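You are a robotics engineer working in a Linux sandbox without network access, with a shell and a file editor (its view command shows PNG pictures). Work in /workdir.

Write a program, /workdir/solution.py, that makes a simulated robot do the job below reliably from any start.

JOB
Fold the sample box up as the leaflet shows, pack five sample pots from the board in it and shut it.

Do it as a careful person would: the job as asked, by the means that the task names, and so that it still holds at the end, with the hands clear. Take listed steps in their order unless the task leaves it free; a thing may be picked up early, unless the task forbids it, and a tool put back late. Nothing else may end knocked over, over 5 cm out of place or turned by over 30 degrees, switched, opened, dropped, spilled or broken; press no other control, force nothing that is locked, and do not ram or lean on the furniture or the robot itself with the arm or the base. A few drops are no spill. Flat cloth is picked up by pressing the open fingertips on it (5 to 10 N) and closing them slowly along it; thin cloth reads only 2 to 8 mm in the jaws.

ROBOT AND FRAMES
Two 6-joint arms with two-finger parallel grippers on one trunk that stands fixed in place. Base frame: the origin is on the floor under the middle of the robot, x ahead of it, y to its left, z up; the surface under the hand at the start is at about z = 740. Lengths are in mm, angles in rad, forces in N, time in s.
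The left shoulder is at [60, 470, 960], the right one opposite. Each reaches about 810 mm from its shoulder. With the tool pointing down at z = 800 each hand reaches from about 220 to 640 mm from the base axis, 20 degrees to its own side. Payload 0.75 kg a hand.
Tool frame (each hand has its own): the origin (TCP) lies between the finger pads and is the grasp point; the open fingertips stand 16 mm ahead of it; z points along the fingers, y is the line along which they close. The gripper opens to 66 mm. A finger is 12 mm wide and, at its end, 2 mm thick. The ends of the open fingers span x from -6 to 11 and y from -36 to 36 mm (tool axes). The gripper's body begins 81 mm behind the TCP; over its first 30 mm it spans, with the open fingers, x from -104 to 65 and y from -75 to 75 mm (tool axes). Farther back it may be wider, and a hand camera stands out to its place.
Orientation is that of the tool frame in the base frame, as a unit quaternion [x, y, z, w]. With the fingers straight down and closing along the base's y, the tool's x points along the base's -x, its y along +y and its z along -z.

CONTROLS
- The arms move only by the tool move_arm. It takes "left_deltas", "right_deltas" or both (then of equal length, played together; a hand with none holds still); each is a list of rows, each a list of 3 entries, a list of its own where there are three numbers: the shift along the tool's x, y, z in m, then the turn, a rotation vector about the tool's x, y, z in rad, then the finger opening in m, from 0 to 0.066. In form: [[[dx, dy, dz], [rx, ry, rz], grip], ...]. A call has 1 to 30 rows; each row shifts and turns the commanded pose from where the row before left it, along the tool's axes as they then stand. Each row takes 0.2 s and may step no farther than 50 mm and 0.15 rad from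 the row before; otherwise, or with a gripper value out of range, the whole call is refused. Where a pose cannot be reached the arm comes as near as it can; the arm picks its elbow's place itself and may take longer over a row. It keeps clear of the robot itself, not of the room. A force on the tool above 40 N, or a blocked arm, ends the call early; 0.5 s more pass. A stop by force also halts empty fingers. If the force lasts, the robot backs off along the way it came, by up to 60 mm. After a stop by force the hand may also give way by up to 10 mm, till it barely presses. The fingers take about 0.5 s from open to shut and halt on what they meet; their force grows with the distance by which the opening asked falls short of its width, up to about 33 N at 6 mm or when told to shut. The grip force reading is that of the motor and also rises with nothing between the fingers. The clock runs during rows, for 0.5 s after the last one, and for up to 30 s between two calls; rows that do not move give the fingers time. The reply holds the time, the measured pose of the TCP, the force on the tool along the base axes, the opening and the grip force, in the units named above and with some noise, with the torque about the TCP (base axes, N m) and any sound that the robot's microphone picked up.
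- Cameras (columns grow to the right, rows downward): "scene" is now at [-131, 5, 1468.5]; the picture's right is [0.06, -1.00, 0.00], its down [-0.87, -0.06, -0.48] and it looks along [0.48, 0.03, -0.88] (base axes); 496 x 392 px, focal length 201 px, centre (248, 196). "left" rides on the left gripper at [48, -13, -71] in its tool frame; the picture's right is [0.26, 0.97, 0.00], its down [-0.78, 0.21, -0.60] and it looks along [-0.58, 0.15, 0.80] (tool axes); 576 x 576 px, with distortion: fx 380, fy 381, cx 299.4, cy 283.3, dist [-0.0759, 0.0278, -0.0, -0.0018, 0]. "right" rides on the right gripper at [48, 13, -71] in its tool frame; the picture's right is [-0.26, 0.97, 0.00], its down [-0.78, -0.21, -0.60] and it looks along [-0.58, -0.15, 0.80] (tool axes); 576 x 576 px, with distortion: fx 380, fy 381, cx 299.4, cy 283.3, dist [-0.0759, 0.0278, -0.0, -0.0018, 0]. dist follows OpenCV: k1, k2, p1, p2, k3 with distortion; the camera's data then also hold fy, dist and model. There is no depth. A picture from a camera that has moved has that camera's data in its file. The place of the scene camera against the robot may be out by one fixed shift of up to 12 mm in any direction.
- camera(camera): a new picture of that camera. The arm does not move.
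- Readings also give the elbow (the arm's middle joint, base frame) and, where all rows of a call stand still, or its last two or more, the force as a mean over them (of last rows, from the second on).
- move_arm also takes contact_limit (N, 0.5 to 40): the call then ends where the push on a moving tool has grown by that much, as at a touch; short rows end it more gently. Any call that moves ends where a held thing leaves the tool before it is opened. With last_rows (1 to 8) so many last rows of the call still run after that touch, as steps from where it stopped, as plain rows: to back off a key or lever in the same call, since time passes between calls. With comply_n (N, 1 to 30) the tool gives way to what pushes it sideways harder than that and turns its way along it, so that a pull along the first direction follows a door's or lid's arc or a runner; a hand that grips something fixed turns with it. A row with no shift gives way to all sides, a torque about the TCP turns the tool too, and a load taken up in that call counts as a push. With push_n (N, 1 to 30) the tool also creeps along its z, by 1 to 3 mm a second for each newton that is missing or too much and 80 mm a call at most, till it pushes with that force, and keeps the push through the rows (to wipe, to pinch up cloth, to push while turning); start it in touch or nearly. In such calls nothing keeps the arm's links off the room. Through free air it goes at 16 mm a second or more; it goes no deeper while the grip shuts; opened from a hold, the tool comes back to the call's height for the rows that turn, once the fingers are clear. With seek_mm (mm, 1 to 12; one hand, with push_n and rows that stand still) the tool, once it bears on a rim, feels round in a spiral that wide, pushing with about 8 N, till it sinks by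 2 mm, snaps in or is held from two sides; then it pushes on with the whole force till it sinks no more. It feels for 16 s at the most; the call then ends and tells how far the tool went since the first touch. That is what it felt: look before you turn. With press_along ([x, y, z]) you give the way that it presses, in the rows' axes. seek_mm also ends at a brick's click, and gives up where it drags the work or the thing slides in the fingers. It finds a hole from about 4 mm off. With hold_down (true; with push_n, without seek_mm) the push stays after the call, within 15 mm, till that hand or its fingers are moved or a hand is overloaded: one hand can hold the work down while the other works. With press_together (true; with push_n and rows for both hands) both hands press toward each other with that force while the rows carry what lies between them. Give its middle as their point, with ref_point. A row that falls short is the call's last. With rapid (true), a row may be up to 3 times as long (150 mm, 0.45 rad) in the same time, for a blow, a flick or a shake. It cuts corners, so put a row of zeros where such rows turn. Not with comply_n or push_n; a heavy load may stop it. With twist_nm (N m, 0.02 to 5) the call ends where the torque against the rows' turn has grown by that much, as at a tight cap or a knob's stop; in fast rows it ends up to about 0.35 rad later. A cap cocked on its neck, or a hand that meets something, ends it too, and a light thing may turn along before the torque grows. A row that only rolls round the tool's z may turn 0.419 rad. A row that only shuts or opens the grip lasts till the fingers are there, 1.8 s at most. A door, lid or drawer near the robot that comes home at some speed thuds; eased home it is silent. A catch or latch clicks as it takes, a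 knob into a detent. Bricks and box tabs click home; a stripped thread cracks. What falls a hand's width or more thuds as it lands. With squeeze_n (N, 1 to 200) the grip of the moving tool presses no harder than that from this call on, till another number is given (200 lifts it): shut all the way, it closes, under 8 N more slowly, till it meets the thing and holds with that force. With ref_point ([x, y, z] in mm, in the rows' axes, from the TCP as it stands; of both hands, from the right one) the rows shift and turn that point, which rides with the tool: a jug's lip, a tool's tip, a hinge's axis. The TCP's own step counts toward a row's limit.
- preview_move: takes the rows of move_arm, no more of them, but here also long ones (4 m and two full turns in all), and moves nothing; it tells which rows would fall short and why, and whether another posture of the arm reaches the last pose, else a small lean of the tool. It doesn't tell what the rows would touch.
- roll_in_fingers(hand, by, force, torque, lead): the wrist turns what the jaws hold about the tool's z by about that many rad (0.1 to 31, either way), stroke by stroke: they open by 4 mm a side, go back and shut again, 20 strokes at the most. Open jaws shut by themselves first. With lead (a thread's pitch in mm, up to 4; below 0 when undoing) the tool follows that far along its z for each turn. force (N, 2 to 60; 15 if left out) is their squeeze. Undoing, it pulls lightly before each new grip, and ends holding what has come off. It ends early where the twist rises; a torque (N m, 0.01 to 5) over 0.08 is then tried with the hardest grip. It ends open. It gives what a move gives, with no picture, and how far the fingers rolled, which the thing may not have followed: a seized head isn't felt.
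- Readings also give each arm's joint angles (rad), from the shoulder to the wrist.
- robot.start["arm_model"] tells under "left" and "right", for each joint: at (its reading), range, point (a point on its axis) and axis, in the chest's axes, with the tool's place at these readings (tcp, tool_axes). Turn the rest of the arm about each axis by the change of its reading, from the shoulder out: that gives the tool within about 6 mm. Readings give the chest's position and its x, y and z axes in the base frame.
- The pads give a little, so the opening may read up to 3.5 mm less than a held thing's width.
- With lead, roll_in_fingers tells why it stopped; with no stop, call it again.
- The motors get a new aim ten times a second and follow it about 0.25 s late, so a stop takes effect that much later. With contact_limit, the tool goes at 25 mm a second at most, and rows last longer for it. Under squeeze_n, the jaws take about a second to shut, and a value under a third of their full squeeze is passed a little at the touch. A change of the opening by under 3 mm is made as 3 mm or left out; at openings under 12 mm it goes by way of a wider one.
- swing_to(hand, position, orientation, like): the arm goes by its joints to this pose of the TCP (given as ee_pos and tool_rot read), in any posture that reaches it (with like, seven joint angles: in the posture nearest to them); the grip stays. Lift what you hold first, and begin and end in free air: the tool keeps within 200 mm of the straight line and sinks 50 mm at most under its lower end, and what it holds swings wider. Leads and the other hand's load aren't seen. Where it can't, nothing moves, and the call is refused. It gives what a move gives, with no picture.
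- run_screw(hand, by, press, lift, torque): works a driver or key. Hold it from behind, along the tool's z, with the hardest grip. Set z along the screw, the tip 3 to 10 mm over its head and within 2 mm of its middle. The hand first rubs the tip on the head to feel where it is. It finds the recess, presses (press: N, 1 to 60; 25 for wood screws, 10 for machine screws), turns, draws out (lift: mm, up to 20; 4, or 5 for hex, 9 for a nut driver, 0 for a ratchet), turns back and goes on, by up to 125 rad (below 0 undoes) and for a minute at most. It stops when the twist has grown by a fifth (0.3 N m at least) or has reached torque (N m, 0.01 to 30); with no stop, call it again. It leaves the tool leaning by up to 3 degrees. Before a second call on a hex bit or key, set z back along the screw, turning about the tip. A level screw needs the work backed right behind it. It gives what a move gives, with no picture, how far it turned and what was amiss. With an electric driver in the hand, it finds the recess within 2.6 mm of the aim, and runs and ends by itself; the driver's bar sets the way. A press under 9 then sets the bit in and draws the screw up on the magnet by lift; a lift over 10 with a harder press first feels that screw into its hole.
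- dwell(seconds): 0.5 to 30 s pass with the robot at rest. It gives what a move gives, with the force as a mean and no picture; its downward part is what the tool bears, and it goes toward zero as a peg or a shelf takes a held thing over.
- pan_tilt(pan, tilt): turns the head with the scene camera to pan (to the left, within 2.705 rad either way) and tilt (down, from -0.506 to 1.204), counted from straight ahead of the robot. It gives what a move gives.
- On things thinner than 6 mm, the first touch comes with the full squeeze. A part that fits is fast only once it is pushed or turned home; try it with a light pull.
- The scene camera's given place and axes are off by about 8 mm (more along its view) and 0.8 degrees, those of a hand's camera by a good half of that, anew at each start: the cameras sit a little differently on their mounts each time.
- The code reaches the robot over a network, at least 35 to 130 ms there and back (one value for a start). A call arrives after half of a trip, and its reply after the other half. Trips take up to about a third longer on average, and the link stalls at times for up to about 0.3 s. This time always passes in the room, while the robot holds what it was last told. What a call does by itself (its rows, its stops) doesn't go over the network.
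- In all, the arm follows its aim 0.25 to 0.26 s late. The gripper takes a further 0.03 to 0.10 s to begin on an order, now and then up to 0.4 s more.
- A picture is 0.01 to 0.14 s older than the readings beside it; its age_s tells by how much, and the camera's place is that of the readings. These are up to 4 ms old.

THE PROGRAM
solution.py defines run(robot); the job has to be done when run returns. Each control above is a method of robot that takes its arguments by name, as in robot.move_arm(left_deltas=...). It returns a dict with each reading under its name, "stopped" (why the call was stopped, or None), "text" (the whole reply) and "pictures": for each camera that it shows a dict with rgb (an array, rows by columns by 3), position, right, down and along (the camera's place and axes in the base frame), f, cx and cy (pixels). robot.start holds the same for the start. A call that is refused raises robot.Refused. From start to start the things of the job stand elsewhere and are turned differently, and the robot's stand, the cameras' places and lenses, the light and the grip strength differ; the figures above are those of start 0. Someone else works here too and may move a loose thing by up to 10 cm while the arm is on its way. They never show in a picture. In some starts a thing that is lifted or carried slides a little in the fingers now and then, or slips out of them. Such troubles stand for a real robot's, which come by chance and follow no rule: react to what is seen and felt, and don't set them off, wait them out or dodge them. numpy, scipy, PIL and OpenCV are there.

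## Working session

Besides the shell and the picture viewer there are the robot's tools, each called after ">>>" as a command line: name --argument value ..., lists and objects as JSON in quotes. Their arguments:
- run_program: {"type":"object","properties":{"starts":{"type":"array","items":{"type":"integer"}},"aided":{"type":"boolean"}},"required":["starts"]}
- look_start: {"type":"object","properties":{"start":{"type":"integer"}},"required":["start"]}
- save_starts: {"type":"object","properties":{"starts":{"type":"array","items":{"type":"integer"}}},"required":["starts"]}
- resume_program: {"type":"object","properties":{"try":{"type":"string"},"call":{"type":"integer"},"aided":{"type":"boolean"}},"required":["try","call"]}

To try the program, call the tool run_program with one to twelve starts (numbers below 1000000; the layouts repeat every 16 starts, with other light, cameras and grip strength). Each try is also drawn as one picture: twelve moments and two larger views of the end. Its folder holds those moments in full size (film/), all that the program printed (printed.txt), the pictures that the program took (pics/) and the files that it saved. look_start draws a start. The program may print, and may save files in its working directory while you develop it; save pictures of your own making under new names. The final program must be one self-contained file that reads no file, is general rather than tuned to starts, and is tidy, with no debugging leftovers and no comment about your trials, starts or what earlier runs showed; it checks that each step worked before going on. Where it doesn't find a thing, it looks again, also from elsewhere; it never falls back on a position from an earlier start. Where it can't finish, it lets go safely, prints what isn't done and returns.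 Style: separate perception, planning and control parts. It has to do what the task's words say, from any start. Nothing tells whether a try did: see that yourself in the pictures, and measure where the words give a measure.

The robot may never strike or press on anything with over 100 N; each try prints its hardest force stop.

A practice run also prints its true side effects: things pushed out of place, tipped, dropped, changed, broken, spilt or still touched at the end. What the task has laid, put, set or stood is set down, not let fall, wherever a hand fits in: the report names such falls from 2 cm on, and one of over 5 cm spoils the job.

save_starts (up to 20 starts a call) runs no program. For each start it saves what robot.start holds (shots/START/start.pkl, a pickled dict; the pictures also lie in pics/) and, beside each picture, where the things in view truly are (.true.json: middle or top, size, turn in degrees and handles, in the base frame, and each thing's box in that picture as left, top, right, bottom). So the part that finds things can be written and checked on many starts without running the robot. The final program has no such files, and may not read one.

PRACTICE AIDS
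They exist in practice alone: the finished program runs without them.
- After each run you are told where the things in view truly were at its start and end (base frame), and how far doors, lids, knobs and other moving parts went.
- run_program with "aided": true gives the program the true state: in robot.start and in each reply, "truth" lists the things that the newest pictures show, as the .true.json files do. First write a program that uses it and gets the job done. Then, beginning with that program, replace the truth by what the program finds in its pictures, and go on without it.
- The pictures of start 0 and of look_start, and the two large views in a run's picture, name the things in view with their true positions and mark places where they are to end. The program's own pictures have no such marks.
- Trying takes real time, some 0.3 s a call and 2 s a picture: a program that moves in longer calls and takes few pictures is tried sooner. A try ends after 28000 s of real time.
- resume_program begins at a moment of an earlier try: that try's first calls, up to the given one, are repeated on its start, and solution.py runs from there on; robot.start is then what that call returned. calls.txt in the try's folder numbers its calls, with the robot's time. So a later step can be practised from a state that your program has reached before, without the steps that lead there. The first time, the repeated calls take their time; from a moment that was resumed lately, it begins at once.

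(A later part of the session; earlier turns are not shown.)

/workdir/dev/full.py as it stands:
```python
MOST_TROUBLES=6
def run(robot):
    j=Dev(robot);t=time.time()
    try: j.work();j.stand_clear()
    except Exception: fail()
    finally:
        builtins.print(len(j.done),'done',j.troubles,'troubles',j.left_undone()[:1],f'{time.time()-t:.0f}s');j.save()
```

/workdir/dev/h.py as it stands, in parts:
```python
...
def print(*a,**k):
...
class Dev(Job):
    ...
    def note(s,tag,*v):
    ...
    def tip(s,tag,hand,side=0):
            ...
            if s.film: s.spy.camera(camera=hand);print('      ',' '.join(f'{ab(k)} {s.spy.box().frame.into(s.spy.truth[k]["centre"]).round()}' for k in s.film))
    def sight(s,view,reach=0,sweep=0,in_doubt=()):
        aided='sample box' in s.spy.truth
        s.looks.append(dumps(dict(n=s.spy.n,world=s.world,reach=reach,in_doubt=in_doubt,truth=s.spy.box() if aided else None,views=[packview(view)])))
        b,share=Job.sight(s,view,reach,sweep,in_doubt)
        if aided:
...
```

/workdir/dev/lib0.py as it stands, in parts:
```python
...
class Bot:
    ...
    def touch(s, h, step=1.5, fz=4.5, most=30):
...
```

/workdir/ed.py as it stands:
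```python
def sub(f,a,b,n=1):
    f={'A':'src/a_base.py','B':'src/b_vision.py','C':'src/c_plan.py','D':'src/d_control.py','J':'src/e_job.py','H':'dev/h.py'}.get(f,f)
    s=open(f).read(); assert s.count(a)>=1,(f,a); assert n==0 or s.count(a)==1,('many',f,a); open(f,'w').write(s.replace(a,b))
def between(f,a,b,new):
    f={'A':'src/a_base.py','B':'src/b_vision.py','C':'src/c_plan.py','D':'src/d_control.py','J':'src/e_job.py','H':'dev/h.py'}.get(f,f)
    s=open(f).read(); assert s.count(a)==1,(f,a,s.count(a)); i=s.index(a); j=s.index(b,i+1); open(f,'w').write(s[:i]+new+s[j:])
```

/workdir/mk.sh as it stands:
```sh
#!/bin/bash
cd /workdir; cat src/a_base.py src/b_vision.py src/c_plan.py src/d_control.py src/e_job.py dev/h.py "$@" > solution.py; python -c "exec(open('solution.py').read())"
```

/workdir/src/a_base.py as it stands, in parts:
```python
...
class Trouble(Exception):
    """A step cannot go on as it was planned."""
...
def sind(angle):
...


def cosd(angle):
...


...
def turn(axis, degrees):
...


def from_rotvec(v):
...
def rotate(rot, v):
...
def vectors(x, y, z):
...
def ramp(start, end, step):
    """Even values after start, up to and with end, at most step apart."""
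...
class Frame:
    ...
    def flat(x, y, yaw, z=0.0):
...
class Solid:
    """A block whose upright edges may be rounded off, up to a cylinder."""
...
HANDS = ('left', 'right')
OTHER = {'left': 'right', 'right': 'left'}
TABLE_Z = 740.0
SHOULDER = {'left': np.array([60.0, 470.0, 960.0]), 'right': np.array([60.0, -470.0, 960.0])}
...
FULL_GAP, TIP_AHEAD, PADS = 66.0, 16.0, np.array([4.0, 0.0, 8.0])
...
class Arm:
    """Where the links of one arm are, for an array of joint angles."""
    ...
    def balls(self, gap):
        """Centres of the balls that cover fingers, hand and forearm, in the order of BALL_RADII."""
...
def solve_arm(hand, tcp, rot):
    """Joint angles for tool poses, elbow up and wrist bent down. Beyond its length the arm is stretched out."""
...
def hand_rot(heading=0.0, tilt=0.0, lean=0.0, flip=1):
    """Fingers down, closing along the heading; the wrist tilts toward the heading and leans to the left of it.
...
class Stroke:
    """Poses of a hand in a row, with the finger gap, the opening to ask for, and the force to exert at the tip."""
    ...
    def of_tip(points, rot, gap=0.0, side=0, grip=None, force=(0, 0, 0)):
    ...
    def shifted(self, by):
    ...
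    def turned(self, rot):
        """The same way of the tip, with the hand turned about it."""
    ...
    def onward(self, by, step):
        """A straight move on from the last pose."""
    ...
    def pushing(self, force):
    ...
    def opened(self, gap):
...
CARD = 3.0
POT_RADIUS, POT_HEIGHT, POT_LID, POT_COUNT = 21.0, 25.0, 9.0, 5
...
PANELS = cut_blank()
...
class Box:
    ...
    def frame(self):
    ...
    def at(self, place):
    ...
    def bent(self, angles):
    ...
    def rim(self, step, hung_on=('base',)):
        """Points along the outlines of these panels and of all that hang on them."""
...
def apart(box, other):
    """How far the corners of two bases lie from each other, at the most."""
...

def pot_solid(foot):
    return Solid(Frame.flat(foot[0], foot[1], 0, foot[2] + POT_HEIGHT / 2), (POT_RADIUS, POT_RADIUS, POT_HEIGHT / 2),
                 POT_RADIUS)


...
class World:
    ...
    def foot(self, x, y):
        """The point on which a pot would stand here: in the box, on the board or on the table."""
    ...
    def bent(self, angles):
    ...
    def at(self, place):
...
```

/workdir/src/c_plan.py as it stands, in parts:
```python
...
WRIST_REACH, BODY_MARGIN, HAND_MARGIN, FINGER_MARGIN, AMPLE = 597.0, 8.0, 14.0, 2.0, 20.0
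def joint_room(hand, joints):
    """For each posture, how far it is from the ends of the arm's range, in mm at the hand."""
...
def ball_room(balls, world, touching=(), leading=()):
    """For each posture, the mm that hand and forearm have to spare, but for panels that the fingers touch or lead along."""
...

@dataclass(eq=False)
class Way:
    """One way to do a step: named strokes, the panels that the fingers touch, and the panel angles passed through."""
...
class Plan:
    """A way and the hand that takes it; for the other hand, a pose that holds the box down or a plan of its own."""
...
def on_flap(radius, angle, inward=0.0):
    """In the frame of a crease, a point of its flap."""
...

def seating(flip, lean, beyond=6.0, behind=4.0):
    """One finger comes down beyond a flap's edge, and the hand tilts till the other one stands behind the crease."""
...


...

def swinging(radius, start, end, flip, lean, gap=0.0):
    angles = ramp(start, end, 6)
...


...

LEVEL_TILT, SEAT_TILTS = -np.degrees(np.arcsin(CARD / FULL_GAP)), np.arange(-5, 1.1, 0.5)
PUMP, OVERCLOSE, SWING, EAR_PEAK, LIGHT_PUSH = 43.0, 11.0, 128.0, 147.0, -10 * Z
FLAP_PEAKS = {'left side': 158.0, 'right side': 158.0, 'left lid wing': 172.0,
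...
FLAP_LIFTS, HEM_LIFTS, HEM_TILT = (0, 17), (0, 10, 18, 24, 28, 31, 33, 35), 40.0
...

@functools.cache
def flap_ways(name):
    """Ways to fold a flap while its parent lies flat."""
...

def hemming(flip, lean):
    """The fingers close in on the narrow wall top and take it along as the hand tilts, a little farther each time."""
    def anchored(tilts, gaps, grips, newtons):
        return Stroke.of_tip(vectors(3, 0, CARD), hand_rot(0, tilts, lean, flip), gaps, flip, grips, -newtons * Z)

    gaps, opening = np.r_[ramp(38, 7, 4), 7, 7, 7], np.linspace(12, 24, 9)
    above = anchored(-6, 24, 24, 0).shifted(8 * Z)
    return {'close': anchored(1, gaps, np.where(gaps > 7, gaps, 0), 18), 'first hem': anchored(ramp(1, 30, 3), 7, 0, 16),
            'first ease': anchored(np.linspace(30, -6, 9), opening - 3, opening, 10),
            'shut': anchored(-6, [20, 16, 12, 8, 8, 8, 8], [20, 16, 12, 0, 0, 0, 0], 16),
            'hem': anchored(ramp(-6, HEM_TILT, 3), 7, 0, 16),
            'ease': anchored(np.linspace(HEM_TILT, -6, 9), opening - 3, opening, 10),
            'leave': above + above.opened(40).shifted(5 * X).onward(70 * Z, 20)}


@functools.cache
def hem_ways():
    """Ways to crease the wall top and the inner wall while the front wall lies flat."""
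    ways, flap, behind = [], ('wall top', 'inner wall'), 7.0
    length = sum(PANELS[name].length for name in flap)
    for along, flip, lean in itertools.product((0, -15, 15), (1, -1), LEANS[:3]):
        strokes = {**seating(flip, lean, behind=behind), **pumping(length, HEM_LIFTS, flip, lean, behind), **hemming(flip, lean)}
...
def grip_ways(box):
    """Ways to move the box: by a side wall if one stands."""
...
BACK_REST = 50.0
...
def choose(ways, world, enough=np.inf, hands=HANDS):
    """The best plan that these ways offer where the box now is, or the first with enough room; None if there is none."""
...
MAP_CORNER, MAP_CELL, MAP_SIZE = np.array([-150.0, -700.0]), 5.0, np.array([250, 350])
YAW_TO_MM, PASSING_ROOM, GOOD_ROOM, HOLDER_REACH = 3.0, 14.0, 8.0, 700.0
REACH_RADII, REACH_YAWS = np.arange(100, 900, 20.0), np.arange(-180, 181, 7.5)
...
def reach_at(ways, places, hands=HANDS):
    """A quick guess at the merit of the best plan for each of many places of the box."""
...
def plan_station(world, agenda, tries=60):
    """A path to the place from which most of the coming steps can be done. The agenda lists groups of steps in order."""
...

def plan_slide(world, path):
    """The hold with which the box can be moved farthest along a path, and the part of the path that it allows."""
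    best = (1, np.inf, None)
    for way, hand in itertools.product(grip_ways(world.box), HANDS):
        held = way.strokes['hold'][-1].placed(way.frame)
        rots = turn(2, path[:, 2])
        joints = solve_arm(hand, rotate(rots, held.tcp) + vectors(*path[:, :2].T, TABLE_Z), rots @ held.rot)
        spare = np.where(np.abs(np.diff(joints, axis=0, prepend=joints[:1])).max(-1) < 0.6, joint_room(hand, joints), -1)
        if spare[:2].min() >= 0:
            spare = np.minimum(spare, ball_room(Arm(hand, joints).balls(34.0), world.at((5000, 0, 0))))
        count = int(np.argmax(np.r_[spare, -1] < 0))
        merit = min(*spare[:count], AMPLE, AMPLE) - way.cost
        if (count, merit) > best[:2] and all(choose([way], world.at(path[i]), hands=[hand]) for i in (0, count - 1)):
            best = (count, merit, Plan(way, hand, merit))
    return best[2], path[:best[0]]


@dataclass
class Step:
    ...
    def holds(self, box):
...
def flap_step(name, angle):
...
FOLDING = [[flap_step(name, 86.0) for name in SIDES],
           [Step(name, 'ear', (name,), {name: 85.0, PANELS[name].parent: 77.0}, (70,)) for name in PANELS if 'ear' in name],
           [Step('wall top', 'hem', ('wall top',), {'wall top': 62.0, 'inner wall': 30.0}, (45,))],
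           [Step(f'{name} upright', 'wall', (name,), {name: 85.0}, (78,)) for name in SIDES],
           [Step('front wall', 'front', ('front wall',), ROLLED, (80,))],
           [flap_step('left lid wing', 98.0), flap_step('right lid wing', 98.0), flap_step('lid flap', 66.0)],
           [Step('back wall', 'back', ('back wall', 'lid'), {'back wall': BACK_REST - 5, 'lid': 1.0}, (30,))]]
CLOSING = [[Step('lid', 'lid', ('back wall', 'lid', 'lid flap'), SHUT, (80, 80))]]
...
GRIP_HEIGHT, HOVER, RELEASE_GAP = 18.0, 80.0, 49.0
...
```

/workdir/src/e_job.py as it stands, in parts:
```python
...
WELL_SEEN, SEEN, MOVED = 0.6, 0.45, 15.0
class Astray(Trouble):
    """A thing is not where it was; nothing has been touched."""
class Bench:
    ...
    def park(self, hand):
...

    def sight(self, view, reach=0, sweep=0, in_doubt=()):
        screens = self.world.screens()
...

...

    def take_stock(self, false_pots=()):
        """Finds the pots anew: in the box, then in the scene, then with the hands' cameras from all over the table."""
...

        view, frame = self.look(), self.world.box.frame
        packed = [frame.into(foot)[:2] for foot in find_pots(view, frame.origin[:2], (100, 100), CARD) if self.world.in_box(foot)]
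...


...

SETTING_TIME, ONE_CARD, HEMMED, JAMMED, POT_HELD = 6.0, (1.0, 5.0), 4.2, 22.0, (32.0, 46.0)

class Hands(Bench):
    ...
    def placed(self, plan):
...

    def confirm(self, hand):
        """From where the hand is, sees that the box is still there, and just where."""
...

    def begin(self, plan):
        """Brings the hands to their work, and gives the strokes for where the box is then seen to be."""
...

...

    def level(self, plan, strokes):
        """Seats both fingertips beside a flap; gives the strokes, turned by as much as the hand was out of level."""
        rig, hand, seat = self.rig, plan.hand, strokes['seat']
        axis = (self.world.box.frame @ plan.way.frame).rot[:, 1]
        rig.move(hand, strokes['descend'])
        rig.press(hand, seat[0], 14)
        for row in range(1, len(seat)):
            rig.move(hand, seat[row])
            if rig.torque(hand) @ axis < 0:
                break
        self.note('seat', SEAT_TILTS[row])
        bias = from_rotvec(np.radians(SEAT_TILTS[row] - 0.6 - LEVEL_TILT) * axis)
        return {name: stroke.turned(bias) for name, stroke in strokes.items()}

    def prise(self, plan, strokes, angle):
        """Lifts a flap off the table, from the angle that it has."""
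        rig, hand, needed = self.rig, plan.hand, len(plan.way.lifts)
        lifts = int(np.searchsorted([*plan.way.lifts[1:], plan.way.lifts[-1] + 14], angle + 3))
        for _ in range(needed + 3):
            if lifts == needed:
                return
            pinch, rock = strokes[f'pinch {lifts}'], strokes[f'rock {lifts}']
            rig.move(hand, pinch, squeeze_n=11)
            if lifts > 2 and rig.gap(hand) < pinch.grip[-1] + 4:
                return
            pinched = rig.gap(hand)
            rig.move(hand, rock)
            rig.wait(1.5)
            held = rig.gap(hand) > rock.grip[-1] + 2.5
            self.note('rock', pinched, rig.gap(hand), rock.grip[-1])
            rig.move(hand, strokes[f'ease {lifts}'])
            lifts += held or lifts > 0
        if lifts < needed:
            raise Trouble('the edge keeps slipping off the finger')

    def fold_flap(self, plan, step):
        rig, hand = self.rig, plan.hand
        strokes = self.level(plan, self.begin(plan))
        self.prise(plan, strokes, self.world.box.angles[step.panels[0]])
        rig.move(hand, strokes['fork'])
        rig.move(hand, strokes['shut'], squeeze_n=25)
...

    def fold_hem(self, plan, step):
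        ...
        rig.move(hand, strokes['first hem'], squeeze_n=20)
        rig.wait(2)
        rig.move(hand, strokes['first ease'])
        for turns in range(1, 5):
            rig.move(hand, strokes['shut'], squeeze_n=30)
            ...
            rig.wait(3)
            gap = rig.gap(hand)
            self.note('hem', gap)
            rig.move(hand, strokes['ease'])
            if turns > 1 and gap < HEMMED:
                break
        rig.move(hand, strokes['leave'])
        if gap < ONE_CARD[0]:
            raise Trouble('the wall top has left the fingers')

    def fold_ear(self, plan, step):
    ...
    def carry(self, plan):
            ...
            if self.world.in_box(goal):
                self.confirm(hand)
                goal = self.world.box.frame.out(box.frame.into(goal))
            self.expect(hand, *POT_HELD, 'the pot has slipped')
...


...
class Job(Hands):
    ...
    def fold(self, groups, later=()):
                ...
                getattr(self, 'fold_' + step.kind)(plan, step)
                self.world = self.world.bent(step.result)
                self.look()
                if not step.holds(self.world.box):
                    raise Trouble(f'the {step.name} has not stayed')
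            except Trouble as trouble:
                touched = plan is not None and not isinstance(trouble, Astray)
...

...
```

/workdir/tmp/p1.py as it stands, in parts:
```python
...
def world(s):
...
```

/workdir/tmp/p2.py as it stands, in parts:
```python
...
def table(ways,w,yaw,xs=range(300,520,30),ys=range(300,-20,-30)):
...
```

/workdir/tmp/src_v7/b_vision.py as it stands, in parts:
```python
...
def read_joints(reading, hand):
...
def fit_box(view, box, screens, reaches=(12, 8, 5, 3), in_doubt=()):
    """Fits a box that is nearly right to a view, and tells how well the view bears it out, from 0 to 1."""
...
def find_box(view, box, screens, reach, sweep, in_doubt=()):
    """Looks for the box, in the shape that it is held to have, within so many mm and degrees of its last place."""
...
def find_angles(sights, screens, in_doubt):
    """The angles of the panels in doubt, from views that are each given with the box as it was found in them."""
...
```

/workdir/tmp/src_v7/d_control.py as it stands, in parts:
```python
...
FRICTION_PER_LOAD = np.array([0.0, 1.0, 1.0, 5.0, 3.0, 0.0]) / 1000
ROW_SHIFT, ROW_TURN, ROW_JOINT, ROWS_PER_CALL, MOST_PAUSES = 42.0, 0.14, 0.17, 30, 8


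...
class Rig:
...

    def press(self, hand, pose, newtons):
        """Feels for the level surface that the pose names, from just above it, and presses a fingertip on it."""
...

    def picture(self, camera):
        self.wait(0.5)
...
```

```bash
cd /workdir; python - <<'E'
from ed import *
between('C','def seating(','def swinging(','''def level_tilt(gap, clear=0.0):
    """The tilt at which one finger stands on the card and the other is so far off the table."""
    return -np.degrees(np.arcsin((CARD - clear) / gap))


def seating(flip, lean, beyond=6.0, behind=5.0):
    """One finger comes down on the table beyond a flap's edge, and the hand rocks onto the other, behind the crease."""
    outer = vectors(behind - FULL_GAP, 0, 0)
    rots = hand_rot(0, level_tilt(FULL_GAP) + np.array([-SEAT_ROCK, 0, SEAT_ROCK, SEAT_ROCK]), lean, flip)
    above = np.r_[vectors(-beyond, 0, [75, 45, 22, 12, 7]), ramp([-beyond, 0, 7], 7 * Z, 4)]
    return {'descend': Stroke.of_tip(outer + above, rots[0], FULL_GAP, -flip),
            'outer seat': Stroke.of_tip(outer, rots[0], FULL_GAP, -flip),
            'inner seat': Stroke.of_tip(vectors(behind, 0, CARD), rots[1:], FULL_GAP, flip, force=-SEAT_PUSH * Z)}


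def pumping(length, starts, flip, lean, behind=5.0):
    """The outer finger takes the flap by its edge, and the hand rocks on the inner one to lift it.

    The flap keeps a part of each lift, so that the next one, from the next of these angles, takes it higher."""
    push, strokes = -20 * Z, {}
    for number, start in enumerate(starts):
        anchor = vectors(2 if number else behind, 0, CARD)
        to_edge = on_flap(length, start + np.r_[np.linspace(0, 2.1, 8), 2.8, 4, ramp(4, PUMP, 4)], -CARD / 2) - anchor
        slopes, width = np.degrees(np.arctan2(to_edge[:, 2], -to_edge[:, 0])), np.linalg.norm(to_edge, axis=1)
        tilts = slopes - slopes[0] + level_tilt(width[0], TIP_CLEAR + start / 15)
        gaps = width * cosd(slopes - tilts)
        closing = np.r_[FULL_GAP, ramp(FULL_GAP, gaps[0], 5), [gaps[0]] * 3]
        opening = np.minimum(gaps[-1] + 3 + 5 * np.arange(9), FULL_GAP)
        strokes[f'pinch {number}'] = Stroke.of_tip(
            anchor, hand_rot(0, level_tilt(closing, TIP_CLEAR + start / 15), lean, flip), closing, flip,
            np.where(closing > gaps[0], closing, gaps[0] - OVERCLOSE), push)
        rock = Stroke.of_tip(anchor, hand_rot(0, tilts[1:], lean, flip), gaps[1:], flip, gaps[1:] - OVERCLOSE, push)
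        ease = Stroke.of_tip(anchor, hand_rot(0, np.linspace(tilts[-1], 2, 9), lean, flip), opening, flip)
        strokes.update({f'rock {number}': rock, f'ease {number}': (rock[[-1, -1]] + ease).pushing(LIGHT_PUSH)})
    return strokes


def forking(length, flip, lean):
    """From the end of the prising, one finger goes under the lifted flap, the other comes down on it, and they shut."""
    tilt, gap, depth = -30.0, 34.0, 20.0
    upward, across = vectors(sind(tilt), 0, cosd(tilt)), vectors(cosd(tilt), 0, -sind(tilt))
    beside = on_flap(length, 19, -CARD / 2) - 3 * across
    under = beside - upward * (beside[2] - 3) / upward[2]
    share, rot = np.linspace(0, 1, 9)[1:], hand_rot(0, tilt, lean, flip)
    fork = Stroke.of_tip(np.linspace(vectors(4 - FULL_GAP, 0, 9), under, 9)[1:],
                         hand_rot(0, 4 + (tilt - 4) * share, lean, flip), FULL_GAP + (gap - FULL_GAP) * share ** 2, -flip)
    inner = on_flap(length - depth, np.array([28, 28, 39, 50, 60, 60, 60]), CARD / 2)
    meet = Stroke.of_tip(np.linspace(under + across * gap, inner[0], 6)[1:-1], rot, np.linspace(gap, 14, 6)[1:-1], flip)
    shut = Stroke.of_tip(inner, rot, [14, 14, 10, 6, CARD, CARD, CARD], flip, [14, 14, 10, 6, 0, 0, 0])
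    return {'fork': fork, 'shut': meet + shut}, length - depth


''')
sub('C','''LEVEL_TILT, SEAT_TILTS = -np.degrees(np.arcsin(CARD / FULL_GAP)), np.arange(-5, 1.1, 0.5)
''','''SEAT_ROCK, SEAT_PUSH, SEAT_LEVER, TIP_CLEAR = 2.2, 12.0, 56.0, 0.4
''')
between('C','def hemming(','@functools.cache\ndef hem_ways','''def hemming(flip, lean):
    """The fingers close in on the narrow wall top and take it along as the hand tilts, a little farther each time.

    They shut fully only once the wall top is too steep for the inner one to slide up on it."""
    def anchored(tilts, gaps, grips, newtons):
        return Stroke.of_tip(vectors(3, 0, CARD), hand_rot(0, tilts, lean, flip), gaps, flip, grips, -newtons * Z)

    def hem(start, end, steep):
        tilts = ramp(start, end, 3)
        return anchored(tilts, 7, 4.0 * (tilts < steep), 18)

    gaps, opening = np.r_[ramp(38, 7, 4), 7, 7, 7], np.linspace(12, 24, 9)
    above = anchored(-6, 24, 24, 0).shifted(8 * Z)
    return {'close': anchored(1, gaps, np.where(gaps > 7, gaps, 4), 20), 'first hem': hem(1, 34, 20),
            'first ease': anchored(np.linspace(34, -6, 9), opening - 3, opening, 10),
            'shut': anchored(-6, [20, 16, 12, 8, 8, 8], [20, 16, 12, 8, 4, 4], 18), 'hem': hem(-6, HEM_TILT, 5),
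            'ease': anchored(np.linspace(HEM_TILT, -6, 9), opening - 3, opening, 10),
            'leave': above + above.opened(40).shifted(5 * X).onward(70 * Z, 20)}


''')
between('D','    def press(self','    def picture(','''    def touch(self, hand, stroke):
        """Follows a stroke that ends on a level surface, and sets the hand's height by it; tells the error found."""
        calibration = self.calibration[hand]
        self.move(hand, stroke)
        error = self.locate(hand, stroke)[2] - stroke.tip[-1, 2]
        if abs(error) > MOST_ERROR:
            raise Trouble(f'the {hand} hand has not come down where it should')
        calibration.shift, self.servo[hand].aim = calibration.shift - Z * error, self.read_joints(hand)
        return error

    def press(self, hand, pose, newtons):
        """Feels for the level surface that the pose names, from just above it, and presses a fingertip on it."""
        calibration, shift = self.calibration[hand], self.calibration[hand].shift
        try:
            error = self.touch(hand, pose[[0] * 3].shifted(vectors(0, 0, [6, 3, 1])) + pose.pushing(-3 * Z))
            error += self.touch(hand, pose[[0, 0]].pushing(-newtons * Z))
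            if abs(error) > MOST_ERROR or self.force(hand)[2] < newtons / 4:
                raise Trouble(f'the {hand} hand does not press where it should')
        except Trouble:
            calibration.shift = shift
            raise

''')
sub('D','''ROW_SHIFT, ROW_TURN, ROW_JOINT, ROWS_PER_CALL, MOST_PAUSES = 42.0, 0.14, 0.17, 30, 8
''','''ROW_SHIFT, ROW_TURN, ROW_JOINT, ROWS_PER_CALL, MOST_PAUSES, MOST_ERROR = 42.0, 0.14, 0.17, 30, 8, 9.0
''')
between('J','    def level(self','    def fold_flap(','''    def level(self, plan, strokes):
        """Seats one fingertip after the other; gives the strokes, turned by as much as the hand was out of level."""
        rig, hand = self.rig, plan.hand
        axis = (self.world.box.frame @ plan.way.frame).rot[:, 1]
        rig.move(hand, strokes['descend'])
        for _ in range(3):
            rig.press(hand, strokes['outer seat'], SEAT_PUSH)
            bias = -rig.touch(hand, strokes['inner seat']) / SEAT_LEVER
            self.note('seat', np.degrees(bias))
            strokes = {name: stroke.turned(from_rotvec(bias * axis)) for name, stroke in strokes.items()}
            if abs(np.degrees(bias)) < SEAT_ROCK / 2:
                return strokes
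        raise Trouble('the fingers do not come to stand level')

    def pump(self, hand, pinch, rock, ease, squeeze):
        """One lift of a flap; tells whether its edge stayed on the finger."""
        self.rig.move(hand, pinch, squeeze_n=squeeze)
        pinched = self.rig.gap(hand)
        self.rig.move(hand, rock)
        self.rig.wait(1.5)
        held = self.rig.gap(hand) > rock.grip[-1] + 2.5
        self.note('rock', pinched - pinch.gap[-1], self.rig.gap(hand) - rock.gap[-1])
        self.rig.move(hand, ease)
        return held

    def prise(self, plan, strokes, angle):
        """Lifts a flap off the table, from the angle that it has."""
        rig, hand, lifts = self.rig, plan.hand, plan.way.lifts
        axis = (self.world.box.frame @ plan.way.frame).rot[:, 1]
        for number in range(np.searchsorted([*lifts[1:], lifts[-1] + 14], angle + 3), len(lifts)):
            pinch, rock, ease = (strokes[f'{name} {number}'] for name in ('pinch', 'rock', 'ease'))
            if number > 2:
                rig.move(hand, pinch, squeeze_n=11)
                if rig.gap(hand) < pinch.grip[-1] + 4:
                    return
                pinch = pinch[-1]
            if not self.pump(hand, pinch, rock, ease, 11) and not number:
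                lower = from_rotvec(np.radians(-0.5) * axis)
                if not self.pump(hand, pinch.turned(lower), rock.turned(lower), ease, 16):
                    raise Trouble('the edge keeps slipping off the finger')

''')
sub('J','''            gap = rig.gap(hand)
            self.note('hem', gap)
            rig.move(hand, strokes['ease'])
            if turns > 1 and gap < HEMMED:
                break
        rig.move(hand, strokes['leave'])
        if gap < ONE_CARD[0]:
            raise Trouble('the wall top has left the fingers')
''','''            gap = rig.gap(hand)
            self.note('hem', gap)
            rig.move(hand, strokes['ease'])
            if turns > 1 and gap < HEMMED[1]:
                break
        rig.move(hand, strokes['leave'])
        if gap < HEMMED[0]:
            raise Trouble('the wall top has not come along')
''')
sub('J','''        rig.wait(2)
''','''        rig.wait(2)
        self.note('first hem', rig.gap(hand))
''')
sub('J','6.0, (1.0, 5.0), 4.2, 22.0','6.0, (1.0, 5.0), (2.4, 4.4), 22.0')
# angles stay nominal
between('J','    def sight(self','    def take_stock(','''    def sight(self, view, reach=0, sweep=0, in_doubt=(), held=()):
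        screens = [*self.world.screens(), *held]
        if reach:
            return find_box(view, self.world.box, screens, reach, sweep, in_doubt)
        return fit_box(view, self.world.box, screens)

    def look(self, in_doubt=()):
        """Finds the box anew, and the angles of the panels in doubt; gives the last view and the box as seen in it."""
        hand = min(HANDS, key=lambda hand: np.linalg.norm(SHOULDER[hand] - self.world.box.frame.origin))
        taken, sights = [], []
        self.park(OTHER[hand])
        while len(sights) < (3 if in_doubt else 1):
            missed = len(taken) - len(sights)
            if missed > 3:
                raise Trouble('the box is not to be seen as it should be')
            if missed % 2 and not sights:
                self.park(hand)
                box, share = self.sight(self.rig.picture('scene'), 130 * (missed + 1) / 2, 60 * missed, in_doubt)
                self.world = self.world.at(box.place) if share > SEEN else self.world
            taken.append(self.view(hand, self.world.box.rim(50), 350, taken))
            box, share = self.sight(taken[-1], 54, 24, in_doubt)
            if share > WELL_SEEN - 0.04 * missed:
                sights.append((taken[-1], box))
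                self.world = self.world.at(box.place)
        self.world = self.world.bent(find_angles(sights, self.world.screens(), in_doubt))
        return sights[-1]

''')
sub('J','view, frame = self.look(), self.world.box.frame','view, frame = self.look()[0], self.world.box.frame')
between('J','    def confirm(self','    def begin(','''    def confirm(self, hand, held=()):
        """From where the hand is, and past what it holds, sees that the box is still there, and just where."""
        view = self.rig.picture(hand)
        box, share = self.sight(view, held=held)
        if share < WELL_SEEN:
            box, share = max((box, share), self.sight(view, 40, 16, held=held), key=lambda found: found[1])
        if share < SEEN or apart(box, self.world.box) > 2 * MOVED:
            raise Astray('the box is not where it was')
        self.world = self.world.at(box.place)

''')
sub('J','''                self.confirm(hand)
                goal =''','''                self.confirm(hand, [pot_solid(goal + HOVER * Z, 4)])
                goal =''')
sub('A','''def pot_solid(foot):
    return Solid(Frame.flat(foot[0], foot[1], 0, foot[2] + POT_HEIGHT / 2), (POT_RADIUS, POT_RADIUS, POT_HEIGHT / 2),
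                 POT_RADIUS)
''','''def pot_solid(foot, margin=0.0):
    radius, half = POT_RADIUS + margin, POT_HEIGHT / 2
    return Solid(Frame.flat(foot[0], foot[1], 0, foot[2] + half), (radius, radius, half + margin), radius)
''')
sub('J','''                self.world = self.world.bent(step.result)
                self.look()
                if not step.holds(self.world.box):
                    raise Trouble(f'the {step.name} has not stayed')
''','''                before = self.world.box
                self.world = self.world.bent(step.result)
                _, seen = self.look()
                if not step.holds(seen) or apart(seen, before) > 2 * MOVED:
                    raise Trouble(f'the {step.name} may not have stayed')
''')
sub('C',"{name: 85.0, PANELS[name].parent: 77.0}, (70,))","{name: 85.0, PANELS[name].parent: 80.0}, (76,))")
sub('C',"{'wall top': 62.0, 'inner wall': 30.0}, (45,))","{'wall top': 52.0, 'inner wall': 38.0}, (40,))")
sub('C',"flap_step('left lid wing', 98.0), flap_step('right lid wing', 98.0)","flap_step('left lid wing', 100.0), flap_step('right lid wing', 100.0)")
sub('C',"{'back wall': BACK_REST - 5, 'lid': 1.0}","{'back wall': 41.0, 'lid': 2.0}")
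sub('H','def sight(s,view,reach=0,sweep=0,in_doubt=()):','def sight(s,view,reach=0,sweep=0,in_doubt=(),held=()):')
sub('H','Job.sight(s,view,reach,sweep,in_doubt)','Job.sight(s,view,reach,sweep,in_doubt,held)')
E
cat > tmp/p5.py <<'E'
exec(open('tmp/p3.py').read().split("if __name__")[0])
import builtins
def dbg(s):
    w=world(s);todo=[list(g) for g in FOLDING+CLOSING]
    for it in range(2):
        path=plan_station(w,todo);print('path',path[[0,len(path)//2,-1]].round(),len(path))
        while len(path)>1:
            p,part=plan_slide(w,path)
            if not p:
                print('X at',path[0],'reach',reach_at(grip_ways(w.box),path).round())
                for way in grip_ways(w.box):
                    for h in HANDS:
                        held=way.strokes['hold'][-1].placed(way.frame);rots=turn(2,path[:3,2])
                        q=solve_arm(h,rotate(rots,held.tcp)+vectors(*path[:3,:2].T,TABLE_Z),rots@held.rot)
                        jr=joint_room(h,q)
                        if jr[0]>0: print(h,round(way.cost),jr.round(),ball_room(Arm(h,q).balls(34.),w.at((5000,0,0))).round(),bool(choose([way],w.at(path[0]),hands=[h])))
                return
            w=w.at(part[-1]);path=path[len(part)-1:]
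        plans=[(choose(st.ways,w,AMPLE-5),st) for st in todo[0]];p,st=max([e for e in plans if e[0]],key=lambda e:e[0].merit);w=w.bent(st.result);todo[0].remove(st);print(st.name)
dbg(int(sys.argv[1]))
E
./mk.sh dev/full.py; python tmp/p5.py 4; python tmp/p5.py 10
```

```text
Traceback (most recent call last):
  File "/workdir/tmp/p5.py", line 1, in <module>
    exec(open('tmp/p3.py').read().split("if __name__")[0])
    ~~~~^^^^^^^^^^^^^^^^^^^^^^^^^^^^^^^^^^^^^^^^^^^^^^^^^^
  File "<string>", line 1
    exec(open('tmp/p1.py').read().split("
                                        ^
SyntaxError: unterminated string literal (detected at line 1)
Traceback (most recent call last):
  File "/workdir/tmp/p5.py", line 1, in <module>
    exec(open('tmp/p3.py').read().split("if __name__")[0])
    ~~~~^^^^^^^^^^^^^^^^^^^^^^^^^^^^^^^^^^^^^^^^^^^^^^^^^^
  File "<string>", line 1
    exec(open('tmp/p1.py').read().split("
                                        ^
SyntaxError: unterminated string literal (detected at line 1)
```

```bash
cd /workdir; sed -i "1s/.*/exec(open('tmp\/p1.py').read().split('if __name__')[0])/" tmp/p5.py; python tmp/p5.py 4; python tmp/p5.py 10
```

```text
path [[350. 170.  -4.]
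 [319. 204.  -4.]
 [296. 230.  -4.]] 8
right side
path [[ 296.  230.   -4.]
 [ 311.   95.  -60.]
 [ 401.  170. -104.]] 39
X at [311.  95. -49.] reach [19. 22. 25. 28. 28. 25. 23. 24. 22. 22. 21. 21. 21. 20. 20. 22. 24. 27. 28. 27. 34. 39. 40.]
right 0 [20. 29. 38.] [95. 95. 95.] False
left 7 [  0.  -6. -13.] [87. 87. 87.] True
right 7 [60. 55. 50.] [82. 82. 81.] True
left 7 [  1.  -5. -11.] [82. 82. 82.] True
left 4 [ 1. -3. -7.] [95. 95. 95.] False
right 10 [51. 56. 62.] [82. 82. 82.] True
right 10 [ 0. 19. 39.] [84. 85. 82.] True
right 4 [48. 54. 60.] [95. 95. 95.] True
left 10 [ 1. -3. -7.] [87. 87. 87.] True
right 10 [44. 39. 35.] [77. 78. 80.] True
left 10 [ 0. -3. -6.] [82. 82. 82.] True
right 10 [ 0. 25. 30.] [56. 45. 34.] True
path [[326. 103. -29.]
 [306.  91. -29.]
 [296.  85. -29.]] 4
right side
path [[ 296.   85.  -29.]
 [ 322.   72.  -82.]
 [ 386.  145. -114.]] 28
X at [303.5  81.2 -44. ] reach [31. 31. 25. 21. 25. 28. 31. 34. 36. 38. 39. 39. 39. 36. 34. 29. 22. 23. 27. 31. 35. 38. 40. 40.]
right 0 [23. 32. 41.] [71. 68. 67.] True
left 7 [  3.  -8. -23.] [79. 73. 68.] True
right 7 [61. 54. 48.] [62. 63. 64.] True
left 7 [  2.  -9. -23.] [78. 73. 68.] True
left 10 [  4.  -9. -30.] [87. 86. 79.] True
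right 10 [53. 59. 65.] [66. 63. 62.] True
left 10 [  4.  -9. -29.] [82. 82. 78.] True
right 4 [50. 57. 63.] [68. 68. 68.] True
right 10 [44. 38. 33.] [65. 64. 62.] True
```

```bash
cd /workdir; python - <<'E'
from ed import *
between('C','def plan_slide(','@dataclass\nclass Step','''def plan_slide(world, path):
    """The hold with which the box can be moved farthest along a path, and the part of the path that it allows."""
    best, rots = (1, np.inf, None), turn(2, path[:, 2])
    for way, hand in itertools.product(grip_ways(world.box), HANDS):
        held = way.strokes['hold'][-1].placed(way.frame)
        joints = solve_arm(hand, rotate(rots, held.tcp) + vectors(*path[:, :2].T, TABLE_Z), rots @ held.rot)
        spare = np.where(np.abs(np.diff(joints, axis=0, prepend=joints[:1])).max(-1) < 0.6, joint_room(hand, joints), -1)
        if spare[:2].min() < 0 or not choose([way], world.at(path[0]), hands=[hand]):
            continue
        spare = np.minimum(spare, ball_room(Arm(hand, joints).balls(34.0), world.at(FAR_AWAY)))
        for count in range(np.argmax(np.r_[spare, -1] < 0), 1, -1):
            merit = min(spare[:count].min(), AMPLE) - way.cost
            if (count, merit) > best[:2] and choose([way], world.at(path[count - 1]), hands=[hand]):
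                best = (count, merit, Plan(way, hand, merit))
    return best[2], path[:best[0]]


''')
sub('C','''YAW_TO_MM, PASSING_ROOM, GOOD_ROOM, HOLDER_REACH = 3.0, 14.0, 8.0, 700.0''','''YAW_TO_MM, PASSING_ROOM, GOOD_ROOM, HOLDER_REACH, FAR_AWAY = 3.0, 14.0, 8.0, 700.0, (5000, 0, 0)''')
E
./mk.sh dev/full.py; (python tmp/p3.py "[1,3,4,5,7]" > tmp/p3a.txt 2>&1 &); python tmp/p3.py "[9,10,11,13,15]"; sleep 5; cat tmp/p3a.txt
```

```text
9 ->(308,274,-68)l RSl16 ->(428,304,102)l LSl10 RFEl20 RBEl20 LFEl20 LBEl20 WTl11 LSUl20 RSUl20 FWl12 ->(548,34,37)l LLWl20 RLWl17 LFl16 ->(338,139,7)l BWl20 Ll11 13s
10 ->(296,85,-29)l RSr12 ->(386,145,-114)rl LSl20 LFEl20 LBEl20 RBEl14 ->(386,280,156)l RFEl20 WTl17 LSUl20 RSUl13 FWl20 LLWr9 ->(386,250,21)l RLWl16 LFl16 BWl8 ->(326,160,1)l Ll20 12s
11 ->(381,128,-80)l LSl19 ->(396,188,-110)l RSl17 RBEl20 LFEl20 RFEl17 ->(411,203,-150)l LBEl17 WTl16 RSUl20 LSUl15 FWl9 ->(321,398,-180)l LFl18 LLWl16 ->(471,98,90)ll RLWl16 ->(306,173,-5)l BWl11 Ll10 15s
13 ->(358,256,-96)l RSl20 ->(403,196,-76)l LSl11 RFEl20 RBEl20 LBEl20 LFEl12 ->(508,196,-151)l WTl17 RSUl20 LSUl13 FWl9 ->(583,271,94)ll LLWl20 RLWl14 ->(313,151,-1)ll LFl15 BWl15 Ll10 11s
15 LSl9 ->(441,261,104)ll RSl20 RFEl20 RBEl20 LFEl20 LBEl20 WTl14 LSUl20 RSUl20 FWl20 LLWl13 ->(321,141,-11)l LFl20 ->(321,141,-6)l RLWl13 BWl12 Ll20 11s
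1 ->(399,214,-98)l LSl20 RSl10 RFEl20 RBEl20 LBEl20 LFEl20 ->(384,274,157)l WTl17 LSUl20 RSUl13 FWl20 LLWr9 ->(309,184,2)ll LFl16 RLWl13 BWl13 Ll13 9s
3 LSl16 RSl10 RBEl20 LBEl20 ->(446,376,172)l RFEl20 LFEl19 WTl17 LSUl20 RSUl13 FWl9 LFl8 ->(506,376,117)l LLWl16 RLWl13 ->(401,136,-53)l BWl20 Ll11 11s
4 ->(296,230,-4)l RSl16 ->(401,170,-104)lrl LSl20 RFEl20 LFEl20 LBEl20 RBEl17 ->(401,125,-144)l WTl17 LSUl20 RSUl20 FWl14 LFr9 ->(326,230,-139)l RLWl16 LLWl8 ->(521,-55,-149)lr BWr9 Lr14 17s
5 RSl20 ->(421,416,27)l LSl13 RFEl20 RBEl20 LFEl20 LBEl17 WTl17 LSUl20 RSUl20 ->(421,371,117)l FWl8 LLWl10 ->(346,266,12)l LFl15 ->(346,146,2)l RLWl16 BWl20 Ll10 10s
7 LSl20 RSl17 RFEl20 RBEl20 LFEl20 LBEl20 ->(374,397,139)l WTl17 LSUl20 RSUl13 FWl12 ->(509,442,129)l LLWl16 LFl13 RLWl13 ->(329,172,-26)l BWl9 Ll18 11s
```

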